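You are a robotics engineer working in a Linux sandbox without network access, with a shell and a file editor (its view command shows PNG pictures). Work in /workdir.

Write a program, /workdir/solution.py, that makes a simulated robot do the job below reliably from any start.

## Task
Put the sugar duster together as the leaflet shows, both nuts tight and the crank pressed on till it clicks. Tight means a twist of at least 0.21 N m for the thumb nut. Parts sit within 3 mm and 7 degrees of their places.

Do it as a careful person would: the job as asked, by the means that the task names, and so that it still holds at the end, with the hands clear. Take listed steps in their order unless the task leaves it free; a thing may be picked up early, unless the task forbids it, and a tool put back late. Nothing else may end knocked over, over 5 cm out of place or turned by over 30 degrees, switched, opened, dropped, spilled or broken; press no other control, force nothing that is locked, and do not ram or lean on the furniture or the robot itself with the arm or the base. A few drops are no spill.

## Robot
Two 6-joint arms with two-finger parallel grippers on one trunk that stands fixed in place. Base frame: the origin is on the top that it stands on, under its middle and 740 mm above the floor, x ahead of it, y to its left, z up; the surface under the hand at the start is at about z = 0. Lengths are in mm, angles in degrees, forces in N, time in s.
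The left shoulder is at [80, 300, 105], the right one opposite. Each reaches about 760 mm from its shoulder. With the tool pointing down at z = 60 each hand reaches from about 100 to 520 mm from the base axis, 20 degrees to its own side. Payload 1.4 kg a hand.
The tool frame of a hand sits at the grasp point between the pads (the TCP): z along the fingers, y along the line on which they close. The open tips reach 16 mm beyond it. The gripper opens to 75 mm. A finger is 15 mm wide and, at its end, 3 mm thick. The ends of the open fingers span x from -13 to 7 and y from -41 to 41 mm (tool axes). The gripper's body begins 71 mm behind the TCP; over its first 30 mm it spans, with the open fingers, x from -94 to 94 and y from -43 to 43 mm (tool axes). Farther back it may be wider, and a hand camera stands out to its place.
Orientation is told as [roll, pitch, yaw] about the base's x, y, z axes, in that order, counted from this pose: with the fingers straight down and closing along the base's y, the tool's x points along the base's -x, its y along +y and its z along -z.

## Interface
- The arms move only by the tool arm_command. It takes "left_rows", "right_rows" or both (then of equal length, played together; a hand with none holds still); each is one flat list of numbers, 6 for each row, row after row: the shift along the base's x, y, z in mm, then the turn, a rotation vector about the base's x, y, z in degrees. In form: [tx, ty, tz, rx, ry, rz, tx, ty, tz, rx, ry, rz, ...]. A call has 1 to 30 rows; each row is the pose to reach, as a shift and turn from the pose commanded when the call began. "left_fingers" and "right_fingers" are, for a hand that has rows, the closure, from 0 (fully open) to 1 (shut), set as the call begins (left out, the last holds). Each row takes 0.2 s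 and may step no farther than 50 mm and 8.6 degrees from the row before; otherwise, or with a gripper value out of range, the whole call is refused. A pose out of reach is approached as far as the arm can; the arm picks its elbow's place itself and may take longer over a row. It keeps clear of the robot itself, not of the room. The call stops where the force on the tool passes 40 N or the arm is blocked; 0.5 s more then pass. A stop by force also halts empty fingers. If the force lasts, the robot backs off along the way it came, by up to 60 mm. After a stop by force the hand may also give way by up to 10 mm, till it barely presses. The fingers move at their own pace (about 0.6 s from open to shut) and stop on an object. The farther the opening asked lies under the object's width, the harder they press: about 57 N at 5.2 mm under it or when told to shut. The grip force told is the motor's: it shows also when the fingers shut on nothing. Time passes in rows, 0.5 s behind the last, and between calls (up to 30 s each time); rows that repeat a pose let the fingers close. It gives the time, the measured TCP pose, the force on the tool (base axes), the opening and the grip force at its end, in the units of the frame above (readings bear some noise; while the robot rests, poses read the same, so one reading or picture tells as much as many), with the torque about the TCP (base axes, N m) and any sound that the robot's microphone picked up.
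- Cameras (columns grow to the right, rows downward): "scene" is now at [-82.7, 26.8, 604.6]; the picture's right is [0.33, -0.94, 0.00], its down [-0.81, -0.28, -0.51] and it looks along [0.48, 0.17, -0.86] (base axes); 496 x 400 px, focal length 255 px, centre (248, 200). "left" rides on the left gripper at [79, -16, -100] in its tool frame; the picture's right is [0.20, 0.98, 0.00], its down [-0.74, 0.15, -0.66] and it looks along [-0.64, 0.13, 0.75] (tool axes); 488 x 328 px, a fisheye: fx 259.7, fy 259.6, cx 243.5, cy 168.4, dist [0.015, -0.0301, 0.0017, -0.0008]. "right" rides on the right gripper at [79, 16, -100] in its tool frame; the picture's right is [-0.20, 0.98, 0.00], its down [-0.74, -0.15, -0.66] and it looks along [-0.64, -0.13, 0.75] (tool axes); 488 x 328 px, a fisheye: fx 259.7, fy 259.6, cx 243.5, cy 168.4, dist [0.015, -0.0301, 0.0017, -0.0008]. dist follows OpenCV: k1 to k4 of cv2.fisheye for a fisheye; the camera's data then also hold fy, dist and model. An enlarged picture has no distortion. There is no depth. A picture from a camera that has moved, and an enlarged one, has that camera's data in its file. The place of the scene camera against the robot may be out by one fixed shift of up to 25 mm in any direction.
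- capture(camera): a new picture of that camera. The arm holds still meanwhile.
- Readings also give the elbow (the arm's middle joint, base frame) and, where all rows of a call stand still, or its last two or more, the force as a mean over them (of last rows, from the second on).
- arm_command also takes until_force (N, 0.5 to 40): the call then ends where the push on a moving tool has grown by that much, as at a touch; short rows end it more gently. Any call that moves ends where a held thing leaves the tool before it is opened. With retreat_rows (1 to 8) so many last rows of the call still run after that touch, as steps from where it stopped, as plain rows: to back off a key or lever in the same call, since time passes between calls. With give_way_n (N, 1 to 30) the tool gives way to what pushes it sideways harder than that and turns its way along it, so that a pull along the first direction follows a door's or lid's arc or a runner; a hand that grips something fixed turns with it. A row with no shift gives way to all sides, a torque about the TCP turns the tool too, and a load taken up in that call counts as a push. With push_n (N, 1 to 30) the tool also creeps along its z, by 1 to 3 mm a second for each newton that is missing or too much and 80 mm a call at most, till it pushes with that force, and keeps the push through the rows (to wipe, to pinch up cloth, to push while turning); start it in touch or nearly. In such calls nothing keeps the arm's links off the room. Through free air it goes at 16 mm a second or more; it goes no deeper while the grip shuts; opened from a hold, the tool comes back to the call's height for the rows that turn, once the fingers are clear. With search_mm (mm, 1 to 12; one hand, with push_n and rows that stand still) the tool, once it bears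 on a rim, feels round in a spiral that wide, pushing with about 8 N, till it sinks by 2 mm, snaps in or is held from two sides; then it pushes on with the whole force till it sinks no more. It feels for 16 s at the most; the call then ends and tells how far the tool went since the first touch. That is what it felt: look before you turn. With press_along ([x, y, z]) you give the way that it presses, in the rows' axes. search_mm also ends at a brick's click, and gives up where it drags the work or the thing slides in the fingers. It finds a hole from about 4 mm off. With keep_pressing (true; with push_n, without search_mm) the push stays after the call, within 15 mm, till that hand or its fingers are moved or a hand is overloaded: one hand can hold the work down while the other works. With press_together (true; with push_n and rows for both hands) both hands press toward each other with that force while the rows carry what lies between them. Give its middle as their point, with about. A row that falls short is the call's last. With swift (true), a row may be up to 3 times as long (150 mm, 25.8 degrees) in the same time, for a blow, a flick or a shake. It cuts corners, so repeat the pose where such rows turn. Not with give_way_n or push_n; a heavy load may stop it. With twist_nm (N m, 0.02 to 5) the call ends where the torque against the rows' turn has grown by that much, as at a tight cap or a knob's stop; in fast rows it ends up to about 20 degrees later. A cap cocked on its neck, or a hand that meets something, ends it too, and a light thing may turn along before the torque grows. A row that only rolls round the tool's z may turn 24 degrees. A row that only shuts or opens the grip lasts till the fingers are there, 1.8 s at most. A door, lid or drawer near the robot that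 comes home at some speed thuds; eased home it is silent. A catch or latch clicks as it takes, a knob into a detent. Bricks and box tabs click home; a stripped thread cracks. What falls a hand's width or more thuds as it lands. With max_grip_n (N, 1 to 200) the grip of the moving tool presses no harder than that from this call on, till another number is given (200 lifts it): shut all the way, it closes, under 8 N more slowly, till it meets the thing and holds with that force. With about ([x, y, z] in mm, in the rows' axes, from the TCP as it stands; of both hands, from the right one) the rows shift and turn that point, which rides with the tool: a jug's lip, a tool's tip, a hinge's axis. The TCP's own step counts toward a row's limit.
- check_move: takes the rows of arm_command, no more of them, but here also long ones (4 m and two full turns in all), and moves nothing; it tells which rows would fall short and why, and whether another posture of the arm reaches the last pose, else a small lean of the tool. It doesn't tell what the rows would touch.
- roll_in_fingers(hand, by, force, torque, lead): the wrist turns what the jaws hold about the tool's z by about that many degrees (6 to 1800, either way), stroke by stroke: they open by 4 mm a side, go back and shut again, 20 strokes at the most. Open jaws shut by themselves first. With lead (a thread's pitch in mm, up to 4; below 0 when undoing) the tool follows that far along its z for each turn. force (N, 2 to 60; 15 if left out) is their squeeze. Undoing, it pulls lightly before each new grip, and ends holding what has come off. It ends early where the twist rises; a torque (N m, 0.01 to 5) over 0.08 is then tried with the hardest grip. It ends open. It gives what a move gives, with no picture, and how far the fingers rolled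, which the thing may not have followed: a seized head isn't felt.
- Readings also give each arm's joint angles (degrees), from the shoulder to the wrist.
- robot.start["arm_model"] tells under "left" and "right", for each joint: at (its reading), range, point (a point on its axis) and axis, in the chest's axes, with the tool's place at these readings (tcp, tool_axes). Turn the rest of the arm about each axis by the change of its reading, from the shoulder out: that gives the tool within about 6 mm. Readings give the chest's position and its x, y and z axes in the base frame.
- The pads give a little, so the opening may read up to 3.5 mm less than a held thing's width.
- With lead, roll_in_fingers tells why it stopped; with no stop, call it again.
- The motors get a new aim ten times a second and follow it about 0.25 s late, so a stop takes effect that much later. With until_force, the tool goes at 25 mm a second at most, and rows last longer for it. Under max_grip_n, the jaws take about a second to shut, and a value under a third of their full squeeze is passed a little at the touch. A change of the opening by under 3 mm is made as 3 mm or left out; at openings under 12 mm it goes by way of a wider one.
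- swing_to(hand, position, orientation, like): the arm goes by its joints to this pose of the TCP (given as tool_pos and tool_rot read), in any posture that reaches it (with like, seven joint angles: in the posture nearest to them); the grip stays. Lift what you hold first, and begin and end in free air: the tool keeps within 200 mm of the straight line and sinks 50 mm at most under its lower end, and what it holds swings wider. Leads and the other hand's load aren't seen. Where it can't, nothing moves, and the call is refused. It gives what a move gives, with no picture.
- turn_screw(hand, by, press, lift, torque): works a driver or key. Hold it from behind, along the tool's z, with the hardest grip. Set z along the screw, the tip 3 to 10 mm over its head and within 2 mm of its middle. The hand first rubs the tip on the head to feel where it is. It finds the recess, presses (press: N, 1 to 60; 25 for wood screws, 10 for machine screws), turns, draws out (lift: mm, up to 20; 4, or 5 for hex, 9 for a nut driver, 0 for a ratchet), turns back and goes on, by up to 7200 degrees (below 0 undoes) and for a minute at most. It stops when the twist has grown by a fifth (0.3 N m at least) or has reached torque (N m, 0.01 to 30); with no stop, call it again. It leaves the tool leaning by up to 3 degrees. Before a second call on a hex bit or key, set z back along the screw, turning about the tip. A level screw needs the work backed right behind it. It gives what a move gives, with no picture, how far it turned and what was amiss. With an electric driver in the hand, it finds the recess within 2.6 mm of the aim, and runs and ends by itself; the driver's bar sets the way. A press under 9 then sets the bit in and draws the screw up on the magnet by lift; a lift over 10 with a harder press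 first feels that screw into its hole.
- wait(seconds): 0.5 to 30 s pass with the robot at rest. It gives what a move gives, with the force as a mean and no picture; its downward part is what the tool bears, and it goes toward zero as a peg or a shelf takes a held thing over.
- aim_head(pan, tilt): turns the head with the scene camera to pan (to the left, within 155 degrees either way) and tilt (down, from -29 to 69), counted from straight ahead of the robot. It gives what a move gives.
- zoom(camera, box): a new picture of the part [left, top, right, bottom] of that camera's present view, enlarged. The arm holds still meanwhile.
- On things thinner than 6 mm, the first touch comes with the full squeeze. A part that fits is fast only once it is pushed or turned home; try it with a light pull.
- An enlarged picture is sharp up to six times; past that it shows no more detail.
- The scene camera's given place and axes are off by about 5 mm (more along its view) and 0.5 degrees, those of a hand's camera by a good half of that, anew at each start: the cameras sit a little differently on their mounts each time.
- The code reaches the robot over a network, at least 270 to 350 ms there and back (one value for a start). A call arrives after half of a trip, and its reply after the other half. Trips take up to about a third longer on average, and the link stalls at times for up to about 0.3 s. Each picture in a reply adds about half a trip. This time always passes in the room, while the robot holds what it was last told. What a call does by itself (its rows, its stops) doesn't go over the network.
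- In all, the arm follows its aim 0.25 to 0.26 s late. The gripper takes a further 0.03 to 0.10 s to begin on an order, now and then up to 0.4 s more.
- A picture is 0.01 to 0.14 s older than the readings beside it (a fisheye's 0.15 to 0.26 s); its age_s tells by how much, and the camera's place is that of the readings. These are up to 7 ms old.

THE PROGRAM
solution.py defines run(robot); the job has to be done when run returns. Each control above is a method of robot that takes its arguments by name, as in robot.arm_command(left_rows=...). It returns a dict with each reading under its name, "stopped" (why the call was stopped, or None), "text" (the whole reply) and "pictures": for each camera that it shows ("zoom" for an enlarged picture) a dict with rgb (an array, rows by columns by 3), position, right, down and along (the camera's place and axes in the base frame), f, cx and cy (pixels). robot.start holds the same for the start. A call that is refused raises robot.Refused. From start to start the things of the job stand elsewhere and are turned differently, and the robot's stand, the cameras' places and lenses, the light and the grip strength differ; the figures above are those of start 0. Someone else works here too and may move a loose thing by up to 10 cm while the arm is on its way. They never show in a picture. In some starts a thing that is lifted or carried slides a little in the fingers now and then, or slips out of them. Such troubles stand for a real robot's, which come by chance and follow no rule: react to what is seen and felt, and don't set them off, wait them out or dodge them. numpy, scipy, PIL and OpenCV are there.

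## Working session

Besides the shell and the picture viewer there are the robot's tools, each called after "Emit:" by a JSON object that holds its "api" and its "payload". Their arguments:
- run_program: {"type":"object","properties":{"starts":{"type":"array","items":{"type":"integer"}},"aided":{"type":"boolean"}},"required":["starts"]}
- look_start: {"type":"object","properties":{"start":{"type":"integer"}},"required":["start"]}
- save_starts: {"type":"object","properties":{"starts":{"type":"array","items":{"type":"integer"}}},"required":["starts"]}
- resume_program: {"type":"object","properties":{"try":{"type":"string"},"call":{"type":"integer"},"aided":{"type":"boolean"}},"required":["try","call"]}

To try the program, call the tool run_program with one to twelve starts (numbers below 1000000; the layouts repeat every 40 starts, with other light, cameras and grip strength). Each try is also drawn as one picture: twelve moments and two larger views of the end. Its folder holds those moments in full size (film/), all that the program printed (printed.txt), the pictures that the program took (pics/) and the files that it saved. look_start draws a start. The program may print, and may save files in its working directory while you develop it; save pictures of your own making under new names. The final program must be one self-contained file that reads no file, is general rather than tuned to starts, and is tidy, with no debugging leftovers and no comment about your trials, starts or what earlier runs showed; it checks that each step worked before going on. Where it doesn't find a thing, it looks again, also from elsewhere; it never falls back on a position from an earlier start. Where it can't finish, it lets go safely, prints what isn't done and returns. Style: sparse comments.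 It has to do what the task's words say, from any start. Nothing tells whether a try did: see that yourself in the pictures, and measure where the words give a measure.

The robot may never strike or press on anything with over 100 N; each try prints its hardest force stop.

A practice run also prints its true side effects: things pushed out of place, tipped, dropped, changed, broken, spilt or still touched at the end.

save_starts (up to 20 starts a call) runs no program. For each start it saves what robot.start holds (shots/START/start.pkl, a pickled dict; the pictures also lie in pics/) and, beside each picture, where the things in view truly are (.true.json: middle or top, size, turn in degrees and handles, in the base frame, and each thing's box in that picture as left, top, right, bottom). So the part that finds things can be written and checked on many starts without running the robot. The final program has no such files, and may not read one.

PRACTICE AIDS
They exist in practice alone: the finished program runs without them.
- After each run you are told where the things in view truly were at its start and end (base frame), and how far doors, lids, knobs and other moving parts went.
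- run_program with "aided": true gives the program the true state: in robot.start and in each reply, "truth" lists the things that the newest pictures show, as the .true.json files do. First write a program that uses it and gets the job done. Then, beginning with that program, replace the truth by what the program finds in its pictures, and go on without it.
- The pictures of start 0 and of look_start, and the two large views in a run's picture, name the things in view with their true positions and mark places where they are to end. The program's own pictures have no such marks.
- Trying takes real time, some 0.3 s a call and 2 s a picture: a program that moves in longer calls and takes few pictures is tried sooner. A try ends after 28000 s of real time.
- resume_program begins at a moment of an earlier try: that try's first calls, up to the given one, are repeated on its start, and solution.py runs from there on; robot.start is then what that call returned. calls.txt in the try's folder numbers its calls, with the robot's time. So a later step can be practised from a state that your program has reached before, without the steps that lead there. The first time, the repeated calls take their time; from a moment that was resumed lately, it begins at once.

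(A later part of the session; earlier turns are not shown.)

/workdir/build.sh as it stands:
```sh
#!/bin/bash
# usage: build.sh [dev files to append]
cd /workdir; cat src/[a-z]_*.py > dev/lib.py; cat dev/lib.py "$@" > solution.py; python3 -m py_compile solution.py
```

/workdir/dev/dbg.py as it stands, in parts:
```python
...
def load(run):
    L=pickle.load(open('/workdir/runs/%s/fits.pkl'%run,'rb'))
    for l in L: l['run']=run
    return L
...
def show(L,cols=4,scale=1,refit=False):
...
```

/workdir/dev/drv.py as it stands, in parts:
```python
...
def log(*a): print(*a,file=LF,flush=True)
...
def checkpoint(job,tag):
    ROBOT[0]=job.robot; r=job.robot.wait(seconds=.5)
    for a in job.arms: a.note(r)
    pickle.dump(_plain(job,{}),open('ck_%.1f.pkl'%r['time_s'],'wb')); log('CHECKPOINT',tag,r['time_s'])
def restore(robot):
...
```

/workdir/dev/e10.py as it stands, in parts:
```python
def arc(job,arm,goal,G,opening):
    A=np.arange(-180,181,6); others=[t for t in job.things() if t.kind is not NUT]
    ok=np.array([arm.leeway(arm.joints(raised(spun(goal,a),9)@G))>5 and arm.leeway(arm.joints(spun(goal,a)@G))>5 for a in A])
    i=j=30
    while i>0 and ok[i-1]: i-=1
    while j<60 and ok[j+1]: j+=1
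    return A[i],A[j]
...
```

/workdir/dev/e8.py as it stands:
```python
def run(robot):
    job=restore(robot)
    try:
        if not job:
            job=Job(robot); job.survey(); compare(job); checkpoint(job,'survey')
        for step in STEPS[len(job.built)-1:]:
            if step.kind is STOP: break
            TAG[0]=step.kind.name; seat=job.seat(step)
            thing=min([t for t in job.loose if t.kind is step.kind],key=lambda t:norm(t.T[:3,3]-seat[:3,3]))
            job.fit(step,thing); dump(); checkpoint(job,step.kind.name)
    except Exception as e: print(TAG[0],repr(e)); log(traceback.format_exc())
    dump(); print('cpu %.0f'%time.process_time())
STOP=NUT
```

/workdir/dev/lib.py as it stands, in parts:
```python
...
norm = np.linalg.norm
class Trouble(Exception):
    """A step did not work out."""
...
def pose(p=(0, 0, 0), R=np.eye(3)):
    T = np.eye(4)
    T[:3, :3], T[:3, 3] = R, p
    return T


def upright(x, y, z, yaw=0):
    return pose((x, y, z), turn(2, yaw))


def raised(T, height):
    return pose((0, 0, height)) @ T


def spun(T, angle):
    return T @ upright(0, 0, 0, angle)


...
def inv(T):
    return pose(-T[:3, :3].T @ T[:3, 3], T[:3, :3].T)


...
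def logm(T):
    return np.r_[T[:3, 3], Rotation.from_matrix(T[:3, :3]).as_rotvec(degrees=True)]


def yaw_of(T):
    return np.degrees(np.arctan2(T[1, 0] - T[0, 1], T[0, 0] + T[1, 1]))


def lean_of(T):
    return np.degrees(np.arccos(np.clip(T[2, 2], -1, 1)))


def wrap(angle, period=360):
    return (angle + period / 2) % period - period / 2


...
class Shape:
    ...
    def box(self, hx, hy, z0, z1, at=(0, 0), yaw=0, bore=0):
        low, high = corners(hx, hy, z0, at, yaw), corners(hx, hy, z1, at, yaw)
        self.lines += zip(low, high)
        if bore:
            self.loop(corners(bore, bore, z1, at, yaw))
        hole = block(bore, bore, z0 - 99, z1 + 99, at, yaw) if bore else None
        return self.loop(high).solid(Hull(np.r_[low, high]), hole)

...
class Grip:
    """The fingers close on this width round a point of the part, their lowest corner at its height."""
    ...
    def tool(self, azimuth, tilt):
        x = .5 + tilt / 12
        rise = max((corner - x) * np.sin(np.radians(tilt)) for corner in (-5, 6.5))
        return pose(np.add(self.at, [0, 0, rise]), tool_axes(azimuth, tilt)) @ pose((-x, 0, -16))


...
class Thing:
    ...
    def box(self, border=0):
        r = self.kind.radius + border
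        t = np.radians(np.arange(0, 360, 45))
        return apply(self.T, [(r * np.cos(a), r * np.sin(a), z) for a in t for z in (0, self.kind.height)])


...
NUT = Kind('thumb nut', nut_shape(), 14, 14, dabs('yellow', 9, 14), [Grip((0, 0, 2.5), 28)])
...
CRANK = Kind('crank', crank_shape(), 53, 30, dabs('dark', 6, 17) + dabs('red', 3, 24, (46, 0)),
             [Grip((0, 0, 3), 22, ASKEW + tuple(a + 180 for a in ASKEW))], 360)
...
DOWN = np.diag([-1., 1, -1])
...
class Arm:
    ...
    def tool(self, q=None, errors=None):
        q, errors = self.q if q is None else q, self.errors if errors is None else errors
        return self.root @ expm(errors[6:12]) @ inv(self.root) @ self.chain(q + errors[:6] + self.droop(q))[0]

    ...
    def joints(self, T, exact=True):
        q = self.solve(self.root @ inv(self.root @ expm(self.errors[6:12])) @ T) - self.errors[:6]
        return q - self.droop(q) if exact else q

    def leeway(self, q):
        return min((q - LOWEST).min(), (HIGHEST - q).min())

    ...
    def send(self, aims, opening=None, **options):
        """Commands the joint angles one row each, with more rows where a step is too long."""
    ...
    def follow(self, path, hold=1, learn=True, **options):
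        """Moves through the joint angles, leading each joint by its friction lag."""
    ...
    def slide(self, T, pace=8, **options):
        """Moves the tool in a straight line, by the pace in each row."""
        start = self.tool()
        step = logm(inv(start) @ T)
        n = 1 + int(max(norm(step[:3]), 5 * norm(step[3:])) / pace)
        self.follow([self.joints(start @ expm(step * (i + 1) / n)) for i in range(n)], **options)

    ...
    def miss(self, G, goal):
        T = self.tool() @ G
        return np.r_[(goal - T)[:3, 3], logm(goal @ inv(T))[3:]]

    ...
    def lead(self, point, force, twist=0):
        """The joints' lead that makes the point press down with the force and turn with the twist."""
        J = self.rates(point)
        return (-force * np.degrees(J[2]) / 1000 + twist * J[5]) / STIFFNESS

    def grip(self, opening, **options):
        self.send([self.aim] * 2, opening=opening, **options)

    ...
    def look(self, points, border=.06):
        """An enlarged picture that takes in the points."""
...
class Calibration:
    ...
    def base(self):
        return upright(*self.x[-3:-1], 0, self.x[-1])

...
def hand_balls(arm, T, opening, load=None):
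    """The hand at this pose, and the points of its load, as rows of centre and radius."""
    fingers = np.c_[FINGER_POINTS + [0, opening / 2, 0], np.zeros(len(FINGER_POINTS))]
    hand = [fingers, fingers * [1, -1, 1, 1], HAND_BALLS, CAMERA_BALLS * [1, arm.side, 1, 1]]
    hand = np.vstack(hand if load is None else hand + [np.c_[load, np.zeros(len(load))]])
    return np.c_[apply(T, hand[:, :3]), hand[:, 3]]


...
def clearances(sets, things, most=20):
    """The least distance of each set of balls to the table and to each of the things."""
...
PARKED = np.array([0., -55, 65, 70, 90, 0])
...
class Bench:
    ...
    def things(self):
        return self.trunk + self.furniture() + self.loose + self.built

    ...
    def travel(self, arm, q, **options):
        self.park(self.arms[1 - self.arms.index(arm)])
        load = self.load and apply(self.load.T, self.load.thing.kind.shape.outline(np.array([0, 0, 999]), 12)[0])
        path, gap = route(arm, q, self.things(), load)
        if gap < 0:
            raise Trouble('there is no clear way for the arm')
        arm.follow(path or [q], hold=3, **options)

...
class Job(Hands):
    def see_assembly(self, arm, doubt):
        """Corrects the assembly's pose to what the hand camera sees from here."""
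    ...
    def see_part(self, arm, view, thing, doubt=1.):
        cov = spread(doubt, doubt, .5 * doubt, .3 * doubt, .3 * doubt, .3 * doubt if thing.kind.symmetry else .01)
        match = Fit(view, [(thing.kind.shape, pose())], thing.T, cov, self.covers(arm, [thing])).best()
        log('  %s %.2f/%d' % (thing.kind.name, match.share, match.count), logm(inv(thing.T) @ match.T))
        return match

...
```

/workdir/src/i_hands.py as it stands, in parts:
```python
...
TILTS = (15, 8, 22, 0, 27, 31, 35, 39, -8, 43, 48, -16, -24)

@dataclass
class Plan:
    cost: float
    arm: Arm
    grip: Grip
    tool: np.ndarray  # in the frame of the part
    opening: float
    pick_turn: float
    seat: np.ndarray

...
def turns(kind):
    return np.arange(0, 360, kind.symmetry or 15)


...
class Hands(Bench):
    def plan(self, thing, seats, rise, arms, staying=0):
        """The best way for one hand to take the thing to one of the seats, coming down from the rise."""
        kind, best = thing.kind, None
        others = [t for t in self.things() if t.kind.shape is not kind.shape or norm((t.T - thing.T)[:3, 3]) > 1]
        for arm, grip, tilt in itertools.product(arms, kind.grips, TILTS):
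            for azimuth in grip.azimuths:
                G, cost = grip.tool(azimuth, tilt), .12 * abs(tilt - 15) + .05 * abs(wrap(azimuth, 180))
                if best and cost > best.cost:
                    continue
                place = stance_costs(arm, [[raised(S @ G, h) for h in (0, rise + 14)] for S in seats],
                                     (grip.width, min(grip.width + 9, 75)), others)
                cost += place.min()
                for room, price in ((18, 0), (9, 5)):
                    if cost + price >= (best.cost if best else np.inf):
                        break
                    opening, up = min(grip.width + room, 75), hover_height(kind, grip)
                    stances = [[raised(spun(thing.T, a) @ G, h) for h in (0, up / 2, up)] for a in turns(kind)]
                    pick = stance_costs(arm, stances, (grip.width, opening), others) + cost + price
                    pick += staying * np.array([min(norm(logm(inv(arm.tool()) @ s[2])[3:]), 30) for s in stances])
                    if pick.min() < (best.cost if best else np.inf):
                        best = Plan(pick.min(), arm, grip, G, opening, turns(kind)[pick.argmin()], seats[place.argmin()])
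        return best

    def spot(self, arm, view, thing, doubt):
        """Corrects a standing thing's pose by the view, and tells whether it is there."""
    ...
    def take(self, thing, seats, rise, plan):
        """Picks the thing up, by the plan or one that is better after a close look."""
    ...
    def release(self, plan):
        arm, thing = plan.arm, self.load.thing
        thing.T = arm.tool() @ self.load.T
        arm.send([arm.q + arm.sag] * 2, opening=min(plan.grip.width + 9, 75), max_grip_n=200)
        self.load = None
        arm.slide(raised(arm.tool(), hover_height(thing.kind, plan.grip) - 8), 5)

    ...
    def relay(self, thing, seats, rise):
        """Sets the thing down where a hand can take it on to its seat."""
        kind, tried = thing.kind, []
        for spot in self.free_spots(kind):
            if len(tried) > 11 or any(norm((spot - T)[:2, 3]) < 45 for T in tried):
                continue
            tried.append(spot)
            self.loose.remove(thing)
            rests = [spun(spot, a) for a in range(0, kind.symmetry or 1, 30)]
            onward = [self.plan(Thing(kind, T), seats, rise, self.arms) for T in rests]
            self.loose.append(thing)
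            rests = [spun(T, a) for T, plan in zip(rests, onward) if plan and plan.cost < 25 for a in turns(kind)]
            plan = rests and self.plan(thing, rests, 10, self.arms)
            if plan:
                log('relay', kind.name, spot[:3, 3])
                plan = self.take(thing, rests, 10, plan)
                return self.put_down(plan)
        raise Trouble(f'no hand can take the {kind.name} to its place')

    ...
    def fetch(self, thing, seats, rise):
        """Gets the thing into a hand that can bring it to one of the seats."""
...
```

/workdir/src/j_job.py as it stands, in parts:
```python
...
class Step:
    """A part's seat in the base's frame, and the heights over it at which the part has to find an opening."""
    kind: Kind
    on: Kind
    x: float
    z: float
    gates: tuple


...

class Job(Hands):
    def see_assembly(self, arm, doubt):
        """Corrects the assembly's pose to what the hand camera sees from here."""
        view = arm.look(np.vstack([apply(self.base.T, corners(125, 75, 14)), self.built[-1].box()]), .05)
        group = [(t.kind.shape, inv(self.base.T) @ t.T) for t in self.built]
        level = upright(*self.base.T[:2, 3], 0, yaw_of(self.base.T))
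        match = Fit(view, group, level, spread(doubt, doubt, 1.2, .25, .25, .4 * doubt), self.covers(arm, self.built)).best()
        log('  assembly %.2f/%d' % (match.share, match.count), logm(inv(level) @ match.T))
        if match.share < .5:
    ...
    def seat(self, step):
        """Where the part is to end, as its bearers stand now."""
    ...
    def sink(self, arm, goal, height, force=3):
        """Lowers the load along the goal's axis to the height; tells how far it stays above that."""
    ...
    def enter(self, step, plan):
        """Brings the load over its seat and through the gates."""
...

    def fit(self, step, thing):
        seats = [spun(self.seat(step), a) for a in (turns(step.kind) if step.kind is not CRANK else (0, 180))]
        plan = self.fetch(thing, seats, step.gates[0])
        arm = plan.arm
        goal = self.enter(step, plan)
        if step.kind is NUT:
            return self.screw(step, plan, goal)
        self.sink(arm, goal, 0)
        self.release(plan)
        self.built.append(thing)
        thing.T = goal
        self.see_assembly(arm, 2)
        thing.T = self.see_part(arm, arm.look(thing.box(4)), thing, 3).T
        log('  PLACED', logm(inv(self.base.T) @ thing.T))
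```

```bash
cd /workdir && grep -v "nudge\|spot\|tray\|thumb nut 0" runs/020_start3/log.txt | cut -c1-200
```

```text
RESTORED /workdir/runs/018_start3/ck_459.7.pkl 459.7
thumb nut left cost 8.3 tilt 22 46 471.2
  at grip [ 0.26 -0.28  0.98 -0.01  0.69  0.24]
  opening 27.0 28
  load 0.70/259 [ 1.11  0.35 -0.49 -0.02 -0.25 -0.  ]
  assembly 0.73/1058 [-1.2   3.61  0.79 -0.12  0.03  0.24]
  load 0.74/224 [-0.03  0.03  0.05 -0.01 -0.03 -0.  ]
  column 0.60/62 [-0.43 -0.51 -0.18  0.09 -0.1   0.  ]
  load 0.73/224 [ 0.1   0.01 -0.05  0.01 -0.03 -0.  ]
  column 0.52/60 [ 0.38  0.69  0.25 -0.13  0.08 -0.  ]
  over gate [-0.32 -0.07 -1.3   0.61 -0.53 -1.94]
arc -72 66 [46.93 20.   73.99 61.08 92.68  8.12]
start a 0 h 9.0 miss [-0.34 -0.72  2.01  0.28 -0.57 -1.9 ] F [ 4.  -4.4  4.9] M [ 0.1   0.12 -0.01] 27.0 None
  sweep a 0 h 7.0 miss [ 0.9  -0.06  0.8  -0.01 -0.48 -0.86] F [-0.6  0.5  4.5] M [-0.06  0.06  0.07] 27.0 None
  sweep a 66 h 6.2 miss [-7.32 -2.6  -0.6  -0.93  1.03  2.58] F [-1.1  7.4 -2.9] M [-0.17  0.17 -0.74] 25.5 None
  sweep a 31.5 h 5.7 miss [-8.46  0.65 -1.71  0.69  1.31 -0.89] F [ 3.8 -5.3  3.3] M [ 0.09 -0.1   0.11] 25.5 None
  sweep a -3.0 h 5.7 miss [-6.53  4.79 -1.68  1.36  0.96 -0.59] F [ 3.  -4.7  3. ] M [ 0.05 -0.08  0.08] 25.5 None
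  sweep a -37.5 h 5.7 miss [-1.99  7.13 -0.41  1.49 -0.02  0.05] F [-5.9  3.5 -1.4] M [-0.08 -0.07  0.11] 25.5 None
  sweep a -72.0 h 5.7 miss [ 2.71  5.9  -0.23  1.18 -1.06  0.07] F [-6.8  3.6 -0.2] M [-0.04 -0.02  0.09] 25.5 None
  sweep a -72 h 10.2 miss [ 1.61  5.51  3.44  0.82 -1.15  0.17] F [-7.3  4.4 -8.4] M [-0.21  0.02  0.07] 25.5 None
time_s: 523.0
left_tool_pos: [351.9, -7.4, 156.6]
left_tool_rot: [0.9, -23.2, -113.4]
left_wrist_force: [-7.3, 4.4, -8.4]
left_mean force: [-8.17, 4.3, -6.92]
left_wrist_torque: [-0.21, 0.02, 0.07]
left_opening: 25.5
left_grasp_force: 58.3
left_joint angles: [43.4, 31.4, 0.0, 56.4, 82.9, 68.6, -68.0]
left_elbow: [174.1, 192.0, 330.0]
right_tool_pos: [77.5, -297.8, 511.4]
right_tool_rot: [-178.7, -77.5, 179.4]
right_wrist_force: [-0.5, 0.4, -0.2]
right_mean force: [0.45, 0.99, 0.14]
right_wrist_torque: [0.01, -0.07, 0.08]
right_opening: 73.0
right_grasp_force: 0.0
right_joint angles: [-0.1, -56
  sweep a -72 h 6.2 miss [ 1.17  5.51 -1.31  0.99 -0.84  0.15] F [ 5.7 -5.8  4. ] M [-0.05  0.07  0.06] 25.5 None
  sweep a 66 h 6.2 miss [-1.05  0.04 -0.76  0.36  0.07  0.07] F [-3.8  7.4 -4.9] M [-0.04  0.06 -0.05] 37.5 None
STROKE 0 [-1.53 -2.29  6.97  0.1  -0.14  0.  ]
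  sweep a -72 h 6.5 miss [ 0.74 -0.04  0.36 -0.01 -0.67 -0.55] F [-7.3  5.2  0.9] M [ 0.06 -0.05  0.09] 26.0 None
  sweep a 66 h 7.0 miss [-0.98  0.54 -1.61  0.37  0.19  0.05] F [-4.8  7.3 -5.5] M [-0.08  0.   -0.08] 38.0 None
STROKE 1 [-1.21 -2.53  6.59  0.14 -0.13  0.  ]
  sweep a -72 h 6.1 miss [ 1.19 -0.39 -1.49  0.04 -0.74 -0.67] F [-6.2  4.8  0.4] M [0.1  0.01 0.09] 26.5 None
  sweep a 66 h 6.6 miss [-1.38 -0.14 -1.76  0.33  0.04 -0.18] F [-4.  7. -4.] M [-0.06  0.04 -0.1 ] 37.5 None
STROKE 2 [-1.72 -2.65  6.56 -0.05 -0.12 -0.  ]
  sweep a -72 h 6.1 miss [ 1.17 -0.29 -1.28  0.02 -0.74 -0.56] F [-5.6  3.8 -0.1] M [ 0.07 -0.05  0.07] 26.8 None
  sweep a 66 h 6.6 miss [-0.9  -0.25 -1.46  0.28  0.08 -0.11] F [-3.7  7.  -5.1] M [-0.07  0.04 -0.09] 37.8 None
STROKE 3 [-1.41 -2.78  6.04 -0.09 -0.08 -0.  ]
  sweep a -72 h 5.5 miss [ 0.61 -0.36 -1.69  0.03 -0.59 -0.59] F [-8.1  4.7 -0.3] M [ 0.05 -0.09  0.13] 26.5 None
  sweep a 66 h 6.0 miss [-0.97  0.25 -1.19  0.42  0.08  0.08] F [-4.3  7.8 -4.5] M [-0.07  0.05 -0.06] 37.5 None
STROKE 4 [-1.24 -2.83  5.72 -0.15 -0.12 -0.  ]
  sweep a -72 h 5.2 miss [ 0.58 -0.07 -1.13 -0.13 -0.7  -0.46] F [-6.1  2.8  0.3] M [ 0.03 -0.06  0.08] 26.0 None
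  sweep a 66 h 5.7 miss [-0.7  -0.82 -1.99  0.56  0.1  -0.  ] F [-4.9  7.6 -4. ] M [-0.06  0.02 -0.1 ] 38.0 None
STROKE 5 [-1.42 -3.12  5.49 -0.28 -0.08 -0.  ]
  sweep a -72 h 5.0 miss [ 0.72 -0.2  -1.72  0.18 -0.58 -0.68] F [-6.3  5.   0.4] M [ 0.07 -0.09  0.11] 25.8 None
  sweep a 66 h 5.5 miss [-0.53 -0.81 -1.46  0.43 -0.03 -0.09] F [-4.3  7.9 -5.7] M [-0.05  0.   -0.08] 37.8 None
STROKE 6 [-1.52 -2.89  4.9  -0.26 -0.06 -0.  ]
  sweep a -72 h 4.4 miss [ 0.51 -0.18 -1.55  0.08 -0.65 -0.52] F [-7.4  5.   0.1] M [ 0.07 -0.11  0.08] 26.5 None
  sweep a 66 h 4.9 miss [-1.68 -0.27 -2.06  0.45  0.12 -0.02] F [-3.7  8.4 -4.5] M [-0.07  0.03 -0.1 ] 38.5 None
STROKE 7 [-1.34 -2.79  4.69 -0.24 -0.13 -0.  ]
  sweep a -72 h 4.2 miss [ 1.18  0.04 -1.74  0.14 -0.5  -0.6 ] F [-6.9  4.6  0.2] M [ 0.1  -0.06  0.09] 26.8 None
  sweep a 66 h 4.7 miss [-1.4   0.14 -1.08  0.43  0.08  0.03] F [-2.8  7.6 -3.2] M [-0.08  0.05 -0.08] 37.8 None
STROKE 8 [-1.42 -3.4   4.44 -0.31 -0.21 -0.  ]
  sweep a -72 h 3.9 miss [ 1.26 -0.13 -0.69  0.16 -0.57 -0.61] F [-5.5  3.1  0.1] M [ 0.13 -0.06  0.07] 26.8 None
  sweep a 66 h 4.4 miss [-1.29  0.11 -1.43  0.34  0.28 -0.08] F [-4.7  6.6 -3.6] M [-0.03  0.05 -0.1 ] 37.8 None
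STROKE 9 [-1.48 -2.92  3.95 -0.25 -0.13 -0.  ]
  sweep a -72 h 3.4 miss [ 1.2   0.02 -1.47 -0.1  -0.62 -0.56] F [-6.7  4.6 -0.2] M [ 0.04 -0.04  0.08] 26.5 None
  sweep a 66 h 3.9 miss [-1.66 -0.22 -1.88  0.43  0.11 -0.11] F [-4.2  7.3 -5.4] M [-0.07  0.05 -0.06] 38.5 None
STROKE 10 [-1.21 -3.08  3.53 -0.23 -0.08 -0.  ]
  sweep a -72 h 3.0 miss [ 1.13  0.54 -1.8   0.03 -0.72 -0.47] F [-7.1  5.2 -0.2] M [ 0.04 -0.1   0.1 ] 25.8 None
  sweep a 66 h 3.5 miss [-0.88 -0.48 -2.93  0.46  0.16  0.05] F [-4.9  7.7 -4.7] M [-0.06  0.03 -0.04] 37.8 None
STROKE 11 [-1.52 -2.92  3.33 -0.3  -0.28  0.  ]
  sweep a -72 h 2.8 miss [ 1.18 -0.23 -2.45  0.18 -0.62 -0.76] F [-7.   4.5 -0.2] M [ 0.11 -0.03  0.07] 26.0 None
  sweep a 66 h 3.3 miss [-1.41 -0.59 -1.52  0.43  0.13  0.08] F [-4.6  7.3 -4.8] M [-0.08  0.03 -0.07] 38.0 None
STROKE 12 [-1.32 -2.86  2.8  -0.3  -0.25 -0.  ]
  sweep a -72 h 2.3 miss [ 1.22 -0.11 -1.52  0.12 -0.61 -0.53] F [-7.1  5.6  0.5] M [ 0.04 -0.07  0.11] 26.5 None
  sweep a 66 h 2.8 miss [-1.67  0.97 -2.53  0.58  0.45 -0.14] F [-2.8  5.3 -2.7] M [-0.09  0.04 -0.06] 37.5 None
STROKE 13 [-1.45 -3.04  2.62 -0.25 -0.26  0.  ]
  sweep a -72 h 2.1 miss [ 1.66 -0.18 -1.82  0.04 -0.76 -0.8 ] F [-6.1  3.6  0.3] M [0.07 0.01 0.1 ] 26.8 None
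CHECKPOINT nut 735.9
Traceback (most recent call last):
  File "solution.py", line 1527, in run
    job.fit(step,thing); dump(); checkpoint(job,step.kind.name)
    ~~~~~~~^^^^^^^^^^^^
  File "solution.py", line 1435, in fit
    return self.screw(step, plan, goal)
           ~~~~~~~~~~^^^^^^^^^^^^^^^^^^
  File "solution.py", line 1559, in screw
    arm.grip(38); checkpoint(self,'nut'); raise Trouble('done')
                                          ^^^^^^^^^^^^^^^^^^^^^
<run_path>.Trouble: done
```

```bash
cd /workdir && cat > dev/e11.py <<'E'
def run(robot):
    job=restore(robot); arm=job.arms[0]; nut=job.built[-1]
    G=raised(NUT.grips[0].tool(0,22),2); h=2.3
    goal=upright(*(arm.tool()@inv(G))[:2,3],nut.T[2,3]-2.62,yaw_of(arm.tool()@inv(G))+72); goal[:2,3]+=[1,0]
    lo,hi=-72,66
    def sweep(a,b,h,force,pace=7,**k):
        n=1+int(abs(b-a)/pace); t=arm.reply['time_s']
        arm.follow([arm.joints(raised(spun(goal,x),h)@G)+arm.lead(goal[:3,3],force) for x in np.linspace(a,b,n+1)[1:]],learn=False,hold=2,**k)
        log('a %.1f'%b,'h %.1f'%h,'miss',arm.miss(inv(G),raised(spun(goal,b),h)),'F',arm.force,'M',arm.torque,arm.opening,arm.reply.get('sound'),'%.1f'%(arm.reply['time_s']-t),arm.reply['left_grasp_force'])
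    try:
        for k in range(9):
            sweep(lo,hi,h,0); arm.grip(0,max_grip_n=8)
            for a,b in zip(np.linspace(hi,lo,4),np.linspace(hi,lo,4)[1:]): sweep(a,b,h,0)
            M=arm.torque[2]; arm.grip(38); h=max(h-.38,0)
            if M>.2: break
        sweep(lo,hi,h,0); job.see_assembly(arm,2); m=job.see_part(arm,arm.look(nut.box(6)),nut,2); log('NUT',logm(inv(job.base.T)@m.T))
        sweep(hi,40,h,0); checkpoint(job,'seated'); arm.grip(0,max_grip_n=200)
        for a in np.arange(40,0,-1.): 
            sweep(a,a-1,h,0)
            if arm.torque[2]>1.3 or arm.reply.get('sound'): break
        arm.grip(38); job.see_assembly(arm,2)
    except Exception as e: log(traceback.format_exc())
E
./build.sh dev/drv.py dev/e11.py; echo 020_start3 > dev/resume.txt; grep "735.9" runs/020_start3/calls.txt
```

```text
326 735.9 s wait
```

Emit:
{"api": "resume_program", "payload": {"try": "020_start3", "call": 326, "aided": true}}

```text
start 3: the program ran to its end; ended at 790 s after 17 calls; force stops 0; side effects: duster nut is still touched; picture: runs/021_start3/film.png
truly, at the start (base frame, mm): duster base middle [353.0, 97.0, 22.0], turned -89.0 degrees; bearing ring middle [170.0, 285.0, 5.0], turned 141.0 degrees; catch pan middle [300.0, 431.0, 16.0], turned -101.0 degrees; wire grid middle [453.0, 451.0, 17.0], turned -89.0 degrees; hopper bridge middle [488.0, -210.0, 17.0], turned -90.0 degrees; square column middle [501.0, 346.0, 66.0], turned -89.0 degrees; square column middle [502.0, 291.0, 66.0], turned -89.0 degrees; spout collar middle [304.0, -379.0, 15.0], turned 44.0 degrees; hopper tube middle [177.0, -322.0, 26.0], turned -166.0 degrees; sieve cup middle [103.0, -130.0, 28.0], turned 90.0 degrees; stirring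 paddle middle [352.0, -97.0, 49.0], turned -84.0 degrees; hopper lid middle [333.0, -198.0, 12.0], turned 81.0 degrees; shaft bush middle [425.0, -279.0, 14.0], turned -70.0 degrees; thumb nut middle [332.0, 320.0, 11.0], turned -89.0 degrees; thumb nut middle [445.0, 362.0, 11.0], turned -179.0 degrees; crank handle middle [407.0, -156.0, 19.0], turned -71.0 degrees
truly, at the end (base frame, mm): duster base middle [353.0, 97.0, 22.0], turned -89.0 degrees; catch pan middle [353.0, 97.0, 35.0], turned -176.0 degrees; wire grid middle [354.0, 97.0, 40.0], turned -151.0 degrees; hopper bridge middle [352.0, 97.0, 124.0], turned -88.0 degrees; square column middle [351.0, 196.0, 76.0], turned -89.0 degrees; square column middle [355.0, -1.0, 76.0], turned 180.0 degrees; spout collar middle [304.0, -379.0, 15.0], turned 44.0 degrees; hopper tube middle [177.0, -322.0, 26.0], turned -166.0 degrees; sieve cup middle [103.0, -130.0, 28.0], turned 90.0 degrees; stirring paddle middle [352.0, -97.0, 49.0], turned -84.0 degrees; hopper lid middle [333.0, -198.0, 12.0], turned 81.0 degrees; shaft bush middle [425.0, -279.0, 14.0], turned -70.0 degrees; thumb nut middle [356.0, -1.0, 136.0], turned -144.0 degrees; crank handle middle [407.0, -156.0, 19.0], turned -71.0 degrees; hopper tray middle [370.0, -210.0, 7.0], turned -90.0 degrees; napkin middle [607.0, 126.0, 21.0], its own corners [[715.0, 84.0, 1.0], [666.0, 187.0, 1.0], [638.0, 203.0, 1.0], [479.0, 45.0, 1.0]], 25% lying open
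```

```bash
cd /workdir && cut -c1-170 runs/021_start3/log.txt
```

```text
RESTORED /workdir/runs/020_start3/ck_735.9.pkl 735.9
a 66.0 h 2.3 miss [-0.73 -0.53 -1.98  0.28  0.01 -0.04] F [-4.3  8.2 -3.7] M [-0.06  0.03 -0.04] 37.8 None 5.5 0.0
a 20.0 h 2.3 miss [-1.83  0.09 -2.63  0.52  0.29 -0.63] F [ 4.5 -6.3  3.8] M [0.02 0.04 0.1 ] 27.5 None 2.9 7.2
a -26.0 h 2.3 miss [-0.63  0.33 -1.32  0.5  -0.04 -0.73] F [-5.9  5.2  0.1] M [ 0.   -0.01  0.11] 27.5 None 2.7 7.0
a -72.0 h 2.3 miss [ 1.81  2.8  -1.38  0.5  -0.77 -0.86] F [-8.1  3.3  0.2] M [ 0.02 -0.1   0.16] 27.0 None 2.7 8.3
a 66.0 h 1.9 miss [-0.96 -1.12 -1.44  0.33  0.07 -0.01] F [-4.1  8.  -5.1] M [-0.04  0.06 -0.06] 38.0 None 5.6 0.1
a 20.0 h 1.9 miss [-0.31 -1.27 -2.32  0.19 -0.16 -0.72] F [ 4.4 -7.   3. ] M [0.09 0.03 0.14] 27.2 None 3.0 7.6
a -26.0 h 1.9 miss [-0.46 -0.75 -1.36  0.1  -0.17 -0.79] F [-6.   4.4  0.1] M [ 0.   -0.08  0.13] 26.5 None 2.6 4.0
a -72.0 h 1.9 miss [ 1.55  2.06 -1.62  0.4  -0.81 -0.85] F [-6.5  3.7  0. ] M [ 0.02 -0.06  0.19] 27.0 None 2.8 7.3
a 66.0 h 1.5 miss [-1.72 -0.38 -2.05  0.46  0.25  0.18] F [-4.   6.5 -3.7] M [-0.09  0.04 -0.06] 38.0 None 5.6 0.0
a 20.0 h 1.5 miss [-3.88  0.96 -2.48  0.89  0.64 -0.76] F [ 3.7 -6.4  3.9] M [0.07 0.02 0.1 ] 27.2 None 2.9 8.9
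a -26.0 h 1.5 miss [-3.71  8.24 -1.94  1.79  0.47 -0.29] F [-4.5  1.2 -0.2] M [-0.03 -0.06  0.15] 26.2 None 3.2 5.2
Traceback (most recent call last):
  File "solution.py", line 1530, in run
    for a,b in zip(np.linspace(hi,lo,4),np.linspace(hi,lo,4)[1:]): sweep(a,b,h,0)
                                                                   ~~~~~^^^^^^^^^
  File "solution.py", line 1525, in sweep
    arm.follow([arm.joints(raised(spun(goal,x),h)@G)+arm.lead(goal[:3,3],force) for x in np.linspace(a,b,n+1)[1:]],learn=False,hold=2,**k)
    ~~~~~~~~~~^^^^^^^^^^^^^^^^^^^^^^^^^^^^^^^^^^^^^^^^^^^^^^^^^^^^^^^^^^^^^^^^^^^^^^^^^^^^^^^^^^^^^^^^^^^^^^^^^^^^^^^^^^^^^^^^^^^^^^^^^^^^
  File "solution.py", line 649, in follow
    self.send(aims + aims[-1:] * hold, **options)
    ~~~~~~~~~^^^^^^^^^^^^^^^^^^^^^^^^^^^^^^^^^^^^
  File "solution.py", line 1461, in _s
    try: _send(self,aims,*a,**k)
         ~~~~~^^^^^^^^^^^^^^^^^^
  File "solution.py", line 640, in send
    raise Trouble(f"the {self.hand} arm stopped: {self.reply['stopped']}")
<run_path>.Trouble: the left arm stopped: stopped in row 9 (left hand): the held thing left the tool; the commanded pose is now the measured one
```

```bash
cd /workdir && python3 - <<'E'
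p='dev/e11.py'; s=open(p).read()
a=s.index("        for k in range(9)"); b=s.index("        arm.grip(38); job.see_assembly(arm,2)\n")
s=s[:a]+'''        sweep(lo,hi,h,0); arm.grip(0,max_grip_n=200); a=hi
        while a>-80:
            d=20 if a>0 else 3 if arm.torque[2]<.25 else 1.5
            sweep(a,a-d,h+1,0); a-=d
            if arm.torque[2]>1.2 or arm.reply.get('sound'): break
'''+s[b:]
s=s.replace("'miss',arm.miss","arm.miss").replace("'h %.1f'%h,","").replace(",'%.1f'%(arm.reply['time_s']-t),arm.reply['left_grasp_force']","")
open(p,'w').write(s)
E
./build.sh dev/drv.py dev/e11.py
```

```text
(no output)
```

Emit:
{"api": "resume_program", "payload": {"try": "020_start3", "call": 326, "aided": true}}

```text
start 3: the program ran to its end; ended at 799 s after 39 calls; force stops 0; side effects: none; picture: runs/022_start3/film.png
truly, at the start (base frame, mm): duster base middle [353.0, 97.0, 22.0], turned -89.0 degrees; bearing ring middle [170.0, 285.0, 5.0], turned 141.0 degrees; catch pan middle [300.0, 431.0, 16.0], turned -101.0 degrees; wire grid middle [453.0, 451.0, 17.0], turned -89.0 degrees; hopper bridge middle [488.0, -210.0, 17.0], turned -90.0 degrees; square column middle [501.0, 346.0, 66.0], turned -89.0 degrees; square column middle [502.0, 291.0, 66.0], turned -89.0 degrees; spout collar middle [304.0, -379.0, 15.0], turned 44.0 degrees; hopper tube middle [177.0, -322.0, 26.0], turned -166.0 degrees; sieve cup middle [103.0, -130.0, 28.0], turned 90.0 degrees; stirring paddle middle [352.0, -97.0, 49.0], turned -84.0 degrees; hopper lid middle [333.0, -198.0, 12.0], turned 81.0 degrees; shaft bush middle [425.0, -279.0, 14.0], turned -70.0 degrees; thumb nut middle [332.0, 320.0, 11.0], turned -89.0 degrees; thumb nut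 middle [445.0, 362.0, 11.0], turned -179.0 degrees; crank handle middle [407.0, -156.0, 19.0], turned -71.0 degrees
truly, at the end (base frame, mm): duster base middle [353.0, 97.0, 22.0], turned -89.0 degrees; catch pan middle [353.0, 97.0, 35.0], turned -176.0 degrees; wire grid middle [354.0, 97.0, 40.0], turned -151.0 degrees; hopper bridge middle [353.0, 97.0, 124.0], turned -89.0 degrees; square column middle [352.0, 196.0, 76.0], turned -89.0 degrees; square column middle [354.0, -1.0, 76.0], turned 179.0 degrees; spout collar middle [304.0, -379.0, 15.0], turned 44.0 degrees; hopper tube middle [177.0, -322.0, 26.0], turned -166.0 degrees; sieve cup middle [103.0, -130.0, 28.0], turned 90.0 degrees; stirring paddle middle [352.0, -97.0, 49.0], turned -84.0 degrees; hopper lid middle [333.0, -198.0, 12.0], turned 81.0 degrees; shaft bush middle [425.0, -279.0, 14.0], turned -70.0 degrees; thumb nut middle [354.0, -1.0, 136.0], turned -163.0 degrees; crank handle middle [407.0, -156.0, 19.0], turned -71.0 degrees; hopper tray middle [370.0, -210.0, 7.0], turned -90.0 degrees; napkin middle [607.0, 126.0, 21.0], its own corners [[715.0, 84.0, 1.0], [666.0, 187.0, 1.0], [638.0, 203.0, 1.0], [479.0, 45.0, 1.0]], 25% lying open
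```

```bash
cd /workdir && cut -c1-170 runs/022_start3/log.txt
```

```text
RESTORED /workdir/runs/020_start3/ck_735.9.pkl 735.9
a 66.0 [-0.65 -0.45 -2.16  0.35  0.09  0.16] F [-4.1  7.9 -3.5] M [-0.06  0.03 -0.04] 37.8 None
a 46.0 [-1.8  -0.92 -2.01  0.45  0.35 -0.86] F [ 4.5 -7.   4.3] M [0.07 0.06 0.1 ] 26.8 None
a 26.0 [-2.07 -0.23 -1.93  0.37  0.01 -0.74] F [ 3.1 -4.   1.4] M [ 0.04 -0.01  0.1 ] 26.8 None
a 6.0 [-1.39  0.   -1.79  0.59  0.01 -0.57] F [ 4.3 -7.1  4.2] M [0.12 0.07 0.07] 26.8 None
a -14.0 [-1.02 -0.04 -0.57  0.35 -0.26 -0.61] F [-5.7  4.6 -0.2] M [ 0.01 -0.07  0.14] 26.8 None
a -17.0 [-0.89 -0.   -0.56  0.41 -0.19 -0.58] F [-5.8  4.1  0. ] M [ 0.04 -0.06  0.12] 26.8 None
a -20.0 [-1.04  0.02 -0.54  0.29 -0.38 -0.59] F [-5.4  3.8 -0.1] M [-0.01 -0.12  0.09] 26.8 None
a -23.0 [-0.65  0.1  -0.48  0.21 -0.11 -0.72] F [-7.   4.5 -2. ] M [-0.03 -0.03  0.12] 26.8 None
a -26.0 [-0.87  0.25 -0.51  0.23 -0.42 -0.46] F [-5.   4.1 -1.3] M [-0.01 -0.12  0.14] 26.8 None
a -29.0 [-0.61  0.13 -0.46  0.23 -0.26 -0.66] F [-5.9  4.2 -1.4] M [ 0.05 -0.13  0.13] 26.8 None
a -32.0 [-0.54 -0.   -0.58  0.28 -0.23 -0.61] F [-6.1  4.1 -0.7] M [ 0.08 -0.07  0.1 ] 26.8 None
a -35.0 [-0.37  0.07 -0.47  0.35 -0.12 -0.65] F [-6.1  3.7 -0.1] M [0.11 0.   0.15] 26.8 None
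a -38.0 [-0.74  0.37 -0.52  0.21 -0.4  -0.73] F [-6.6  4.8 -0.2] M [-0.05 -0.15  0.17] 26.8 None
a -41.0 [-0.35  0.21 -0.49  0.21 -0.24 -0.79] F [-5.4  3.6 -1. ] M [ 0.02 -0.08  0.15] 26.8 None
a -44.0 [-0.1   0.2  -0.48  0.29 -0.16 -0.87] F [-6.6  4.4  0. ] M [ 0.13 -0.02  0.18] 26.8 None
a -47.0 [-0.64  0.04 -0.49  0.18 -0.47 -1.08] F [-3.   1.8  0.4] M [-0.03 -0.11  0.16] 26.8 None
a -50.0 [-0.11 -0.02 -0.37  0.22 -0.25 -1.06] F [-6.6  4.2  0.9] M [ 0.06 -0.07  0.18] 26.8 None
a -53.0 [-0.33 -0.11 -0.44  0.13 -0.45 -0.99] F [-7.3  4.7  0.3] M [-0.08 -0.18  0.27] 26.8 None
a -54.5 [-0.3   0.02 -0.47  0.07 -0.46 -1.14] F [-7.6  4.   1. ] M [-0.11 -0.14  0.25] 26.8 None
a -56.0 [-0.39 -0.11 -0.36  0.03 -0.5  -1.36] F [-7.8  5.1 -0.6] M [ 0.07 -0.17  0.25] 26.8 None
a -57.5 [-0.47 -0.14 -0.52 -0.02 -0.62 -1.56] F [-6.5  5.1  0.2] M [-0.01 -0.21  0.3 ] 26.8 None
a -59.0 [ 1.13  1.49 -0.58 -0.05 -0.5  -1.39] F [-6.9  4.  -0.5] M [ 0.01 -0.17  0.33] 26.8 None
a -60.5 [-0.54 -0.08 -0.46 -0.13 -0.61 -1.82] F [-6.8  4.6  0. ] M [ 0.04 -0.22  0.31] 26.8 None
a -62.0 [-0.67 -0.07 -0.59 -0.1  -0.73 -1.59] F [-7.8  5.1 -0.6] M [-0.09 -0.29  0.38] 26.8 None
a -63.5 [ 1.19  1.17 -1.55  0.08 -0.5  -1.66] F [ 6.5 -6.   3.3] M [ 0.11 -0.18  0.4 ] 26.8 None
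a -65.0 [ 1.44  1.28 -0.62  0.01 -0.49 -1.72] F [-6.9  4.9 -0.3] M [-0.06 -0.21  0.41] 26.8 None
a -66.5 [-0.35 -0.41 -0.65 -0.23 -0.73 -1.89] F [-7.4  4.7  0.3] M [-0.07 -0.25  0.41] 26.8 None
a -68.0 [ 1.32  1.1  -0.33 -0.12 -0.6  -1.78] F [-2.9  0.5  0.6] M [ 0.05 -0.27  0.45] 26.5 None
a -69.5 [-0.53 -0.15 -0.65 -0.17 -0.75 -2.13] F [-4.   2.6 -0.9] M [ 0.   -0.23  0.43] 26.5 None
a -71.0 [ 1.16  0.99 -0.41 -0.02 -0.73 -2.18] F [-4.6  2.1  0.4] M [ 0.05 -0.23  0.54] 26.5 None
a -72.5 [ 1.12  0.98 -0.61 -0.3  -0.81 -2.08] F [-8.7  5.2  0.6] M [-0.04 -0.26  0.5 ] 26.5 None
a -74.0 [ 1.32  0.78 -0.4  -0.15 -0.71 -2.21] F [-5.5  1.9  0.7] M [ 0.04 -0.19  0.52] 26.5 None
a -75.5 [ 1.5   1.12 -0.67 -0.39 -0.85 -2.44] F [-5.4  3.5 -0.6] M [ 0.04 -0.25  0.57] 26.5 None
a -77.0 [ 0.75 -0.19 -0.29 -0.15 -0.77 -2.36] F [-3.4  0.8 -0.4] M [ 0.04 -0.15  0.43] 26.5 None
a -78.5 [ 0.71 -0.16 -0.54 -0.12 -0.92 -2.25] F [-8.5  4.1  0. ] M [-0.02 -0.19  0.45] 26.5 None
a -80.0 [ 2.09  0.9  -0.34 -0.43 -0.97 -2.62] F [-14.   11.1  -2.5] M [-0.64 -0.58  0.16] 26.2 None
  assembly 0.63/835 [ 0.13  0.62  0.54 -0.36  0.11 -0.43]
```

```bash
cd /workdir
python3 - <<'E'
p='src/i_hands.py'; s=open(p).read()
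s=s.replace("def plan(self, thing, seats, rise, arms, staying=0):","def plan(self, thing, target, arms, staying=0):")
s=s.replace('to one of the seats, coming down from the rise."""','to the target."""')
s=s.replace("[[raised(S @ G, h) for h in (0, rise + 14)] for S in seats]","[[S @ P @ G for P in target.passes] for S in target.seats]")
s=s.replace("seats[place.argmin()])","target.seats[place.argmin()])")
s=s.replace("thing, seats, rise","thing, target").replace("T), seats, rise","T), target")
s=s.replace('''            rests = [spun(T, a) for T, plan in zip(rests, onward) if plan and plan.cost < 25 for a in turns(kind)]
            plan = rests and self.plan(thing, rests, 10, self.arms)''','''            rest = Target([spun(T, a) for T, plan in zip(rests, onward) if plan and plan.cost < 25 for a in turns(kind)],
                          [pose(), pose((0, 0, 24))])
            plan = rest.seats and self.plan(thing, rest, self.arms)''').replace("self.take(thing, rests, 10, plan)","self.take(thing, rest, plan)")
s=s.replace('''@dataclass
class Plan:''','''@dataclass
class Target:
    """Poses at which a part may end, and those relative to its end that it has to pass."""
    seats: list
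    passes: list


@dataclass
class Plan:''')
open(p,'w').write(s)
p='src/j_job.py'; s=open(p).read()
a=s.index('    def fit(')
s=s[:a]+'''    def arc(self, arm, nut, G):
        """The widest range of turns round the nut that the hand can make."""
        angles, others = np.arange(-180, 360, 6), [t for t in self.things() if t is not nut]
        free = np.array([all(arm.leeway(arm.joints(raised(spun(nut.T, a), h) @ G, exact=False)) > 7 for h in (-6, 3))
                         for a in angles])
        if free.any():
            free[free] = clearances([hand_balls(arm, spun(nut.T, a) @ G, 40) for a in angles[free]], others).min(1) > 8
        runs = [list(run) for ok, run in itertools.groupby(range(len(angles)), free.__getitem__) if ok]
        return angles[max(runs, key=len, default=[0])]

    def stroke(self, arm, T, G, start, end, force=0, pace=7, **options):
        n = 1 + int(abs(end - start) / pace)
        path = [arm.joints(spun(T, a) @ G) + arm.lead(T[:3, 3], force) for a in np.linspace(start, end, n + 1)[1:]]
        arm.follow(path, learn=False, **options)

    def start_nut(self, plan, goal):
        """Turns the nut on by a little, so that its thread takes."""
        arm, G = plan.arm, inv(self.load.T)
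        self.stroke(arm, raised(goal, 6), G, 0, -FIRST_TURN, force=3)
        log('  started', arm.miss(self.load.T, spun(goal, -FIRST_TURN)), arm.force, arm.torque)

    def tighten(self, nut):
        """Runs the nut down, stroke by stroke, till the twist has risen far enough."""
        options = [(arm, NUT_GRIP.tool(0, tilt)) for arm in self.arms for tilt in TILTS]
        arcs = [self.arc(arm, nut, G) for arm, G in options]
        best = np.argmax([len(arc) + 4 * (np.abs(arm.q - PARKED).max() > 8) for arc, (arm, _) in zip(arcs, options)])
        (arm, G), first, last = options[best], arcs[best][-1], arcs[best][0]
        log('tighten', arm.hand, lean_of(G @ pose(R=DOWN)), first, last)
        if first - last < 30:
            raise Trouble('no hand can turn the nut')
        yaw, turned, idle = yaw_of(nut.T), 0, []
        self.travel(arm, arm.joints(raised(spun(nut.T, first), 30) @ G), opening=42)
        for count in range(3600 // (first - last)):
            if count % 5 == 0:
                if not self.spot(arm, arm.look(nut.box(8)), nut, 2.5):
                    raise Trouble('the nut is not where it was seen')
                T = upright(*nut.T[:3, 3], yaw)
                arm.slide(spun(T, first) @ G, 4)
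            arm.grip(0, max_grip_n=200)
            if not 22 < arm.opening < 29:
                raise Trouble('the nut was not caught')
            angle = first
            while angle > last + 4:
                twist = arm.torque[2] - np.median(idle or [.09]) if angle < first else 0
                end = max(angle - 4, last) if twist > .07 else last
                try:
                    self.stroke(arm, T, G, angle, end, twist_nm=.12 if end == last else 1)
                except Trouble:
                    end = yaw_of(inv(T) @ arm.tool() @ inv(G))
                    end = angle + wrap(end - angle + 150) - 150
                    log('   ', arm.reply['stopped'])
                    self.stroke(arm, T, G, end, end - 2)
                    end -= 2
                turned, angle = turned + angle - end, end
                log('  a %.0f turned %.0f' % (angle, turned), arm.miss(inv(G), spun(T, angle)), arm.torque, arm.opening, arm.reply['time_s'])
                if arm.torque[2] - np.median(idle or [.09]) > TIGHT:
                    arm.send([arm.q + arm.sag] * 2, opening=40)
                    arm.slide(raised(arm.tool(), 28), 5)
                    return
            if arm.torque[2] < .16:
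                idle.append(arm.torque[2])
            T = raised(T, (last - first) / 360)
            nut.T = T
            arm.grip(40)
            self.stroke(arm, T, G, last, first)
        raise Trouble('the nut does not get tight')

    def press(self, arm, goal):
        """Presses the crank on, harder and harder, till it clicks."""
        G = inv(self.load.T)
        for force in (5, 9, 13, 17, 21, 25, 29):
            here = arm.joints(raised(goal, -arm.miss(self.load.T, goal)[2]) @ G)
            arm.send([here + arm.sag + arm.lead(goal[:3, 3], force + 2)] * 4)
            log('  press', force, arm.miss(self.load.T, goal), arm.force, arm.opening, 'click' in arm.reply['text'])
            if 'click' in arm.reply['text']:
                log(arm.reply['text'][-300:], list(arm.reply))
                return
        raise Trouble('the crank does not click on')

    def target(self, step):
        seats = [spun(self.seat(step), a) for a in (turns(step.kind) if step.kind is not CRANK else (0, 180))]
        passes = [pose(), pose((0, 0, step.gates[0] + 14))]
        return Target(seats, passes + [upright(0, 0, 6, -FIRST_TURN - 5)] * (step.kind is NUT))

    def fit(self, step, thing):
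        plan = self.fetch(thing, self.target(step))
        arm = plan.arm
        goal = self.enter(step, plan)
        if step.kind is NUT:
            self.start_nut(plan, goal)
        else:
            self.sink(arm, goal, 0)
        if step.kind is CRANK:
            self.press(arm, goal)
        self.release(plan)
        self.built.append(thing)
        thing.T = raised(goal, 6 * (step.kind is NUT))
        self.see_assembly(arm, 2)
        thing.T = self.see_part(arm, arm.look(thing.box(4)), thing, 3).T
        log('  PLACED', logm(inv(self.base.T) @ thing.T))
        if step.kind is NUT:
            self.tighten(thing)
            self.see_assembly(max(self.arms, key=lambda arm: norm(arm.q - PARKED)), 2)
            thing.T = self.see_part(arm, arm.look(thing.box(4)), thing, 3).T
            log('  TIGHT', logm(inv(self.base.T) @ thing.T))
'''
s=s.replace('class Job(','''FIRST_TURN = 60
TIGHT = .33  # N m over the wrist's friction
NUT_GRIP = Grip((0, 0, 4.5), 28)


class Job(''').replace("gates: tuple\n","gates: tuple\n")
open(p,'w').write(s)
E
sed -i 's/^STOP=NUT/STOP=None/' dev/e8.py; ./build.sh dev/drv.py dev/e8.py; echo 018_start3 > dev/resume.txt
```

```text
(no output)
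```

Emit:
{"api": "resume_program", "payload": {"try": "018_start3", "call": 223, "aided": true}}

```text
start 3: the program ran to its end; ended at 475 s after 5 calls; force stops 0; side effects: none; picture: runs/023_start3/film.png
truly, at the start (base frame, mm): duster base middle [353.0, 97.0, 22.0], turned -89.0 degrees; bearing ring middle [170.0, 285.0, 5.0], turned 141.0 degrees; catch pan middle [300.0, 431.0, 16.0], turned -101.0 degrees; wire grid middle [453.0, 451.0, 17.0], turned -89.0 degrees; hopper bridge middle [488.0, -210.0, 17.0], turned -90.0 degrees; square column middle [501.0, 346.0, 66.0], turned -89.0 degrees; square column middle [502.0, 291.0, 66.0], turned -89.0 degrees; spout collar middle [304.0, -379.0, 15.0], turned 44.0 degrees; hopper tube middle [177.0, -322.0, 26.0], turned -166.0 degrees; sieve cup middle [103.0, -130.0, 28.0], turned 90.0 degrees; stirring paddle middle [352.0, -97.0, 49.0], turned -84.0 degrees; hopper lid middle [333.0, -198.0, 12.0], turned 81.0 degrees; shaft bush middle [425.0, -279.0, 14.0], turned -70.0 degrees; thumb nut middle [332.0, 320.0, 11.0], turned -89.0 degrees; thumb nut middle [445.0, 362.0, 11.0], turned -179.0 degrees; crank handle middle [407.0, -156.0, 19.0], turned -71.0 degrees
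truly, at the end (base frame, mm): duster base middle [353.0, 97.0, 22.0], turned -89.0 degrees; catch pan middle [353.0, 97.0, 35.0], turned -176.0 degrees; wire grid middle [354.0, 97.0, 40.0], turned -151.0 degrees; hopper bridge middle [354.0, 96.0, 124.0], turned -89.0 degrees; square column middle [352.0, 196.0, 76.0], turned -89.0 degrees; square column middle [354.0, 0.0, 76.0], turned -180.0 degrees; spout collar middle [304.0, -379.0, 15.0], turned 44.0 degrees; hopper tube middle [177.0, -322.0, 26.0], turned -166.0 degrees; sieve cup middle [103.0, -130.0, 28.0], turned 90.0 degrees; stirring paddle middle [352.0, -97.0, 49.0], turned -84.0 degrees; hopper lid middle [333.0, -198.0, 12.0], turned 81.0 degrees; shaft bush middle [425.0, -279.0, 14.0], turned -70.0 degrees; thumb nut middle [332.0, 320.0, 11.0], turned -89.0 degrees; crank handle middle [407.0, -156.0, 19.0], turned -71.0 degrees; pan tray middle [376.0, 390.0, 12.0], turned -89.0 degrees; napkin middle [607.0, 126.0, 21.0], its own corners [[715.0, 84.0, 1.0], [666.0, 187.0, 1.0], [638.0, 203.0, 1.0], [479.0, 45.0, 1.0]], 25% lying open
thumb nut Trouble('the thumb nut is not where it was seen')
cpu 2
```

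```bash
cd /workdir && grep -v "nudge\|spot\|tray\|  load" runs/023_start3/log.txt | cut -c1-150
```

```text
RESTORED /workdir/runs/018_start3/ck_459.7.pkl 459.7
thumb nut left cost 8.6 tilt 22 46 471.2
Traceback (most recent call last):
  File "solution.py", line 1631, in run
    job.fit(step,thing); dump(); checkpoint(job,step.kind.name)
    ~~~~~~~^^^^^^^^^^^^
  File "solution.py", line 1527, in fit
    plan = self.fetch(thing, self.target(step))
  File "solution.py", line 1318, in fetch
    return self.take(thing, target, plan)
           ~~~~~~~~~^^^^^^^^^^^^^^^^^^^^^
  File "solution.py", line 1224, in take
    raise Trouble(f'the {kind.name} is not where it was seen')
<run_path>.Trouble: the thumb nut is not where it was seen
```

```bash
cd /workdir && grep spot runs/023_start3/log.txt runs/020_start3/log.txt | cut -c1-150; cd dev; python3 -c "
from dbg import *
show(load('023_start3')+load('020_start3')[:3],3)"
```

```text
runs/023_start3/log.txt:  spot thumb nut 0.80/130 [ 0.01 -1.05  1.    0.01 -0.02  0.  ]
runs/023_start3/log.txt:  spot thumb nut 0.50/335 [-0.78 -2.13  0.43  0.02 -0.02 -0.  ]
runs/020_start3/log.txt:  spot thumb nut 0.79/130 [ 0.06 -1.01  1.    0.01 -0.02  0.  ]
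runs/020_start3/log.txt:  spot thumb nut 0.52/335 [-0.62 -2.03  0.58  0.02 -0.03 -0.  ]
```

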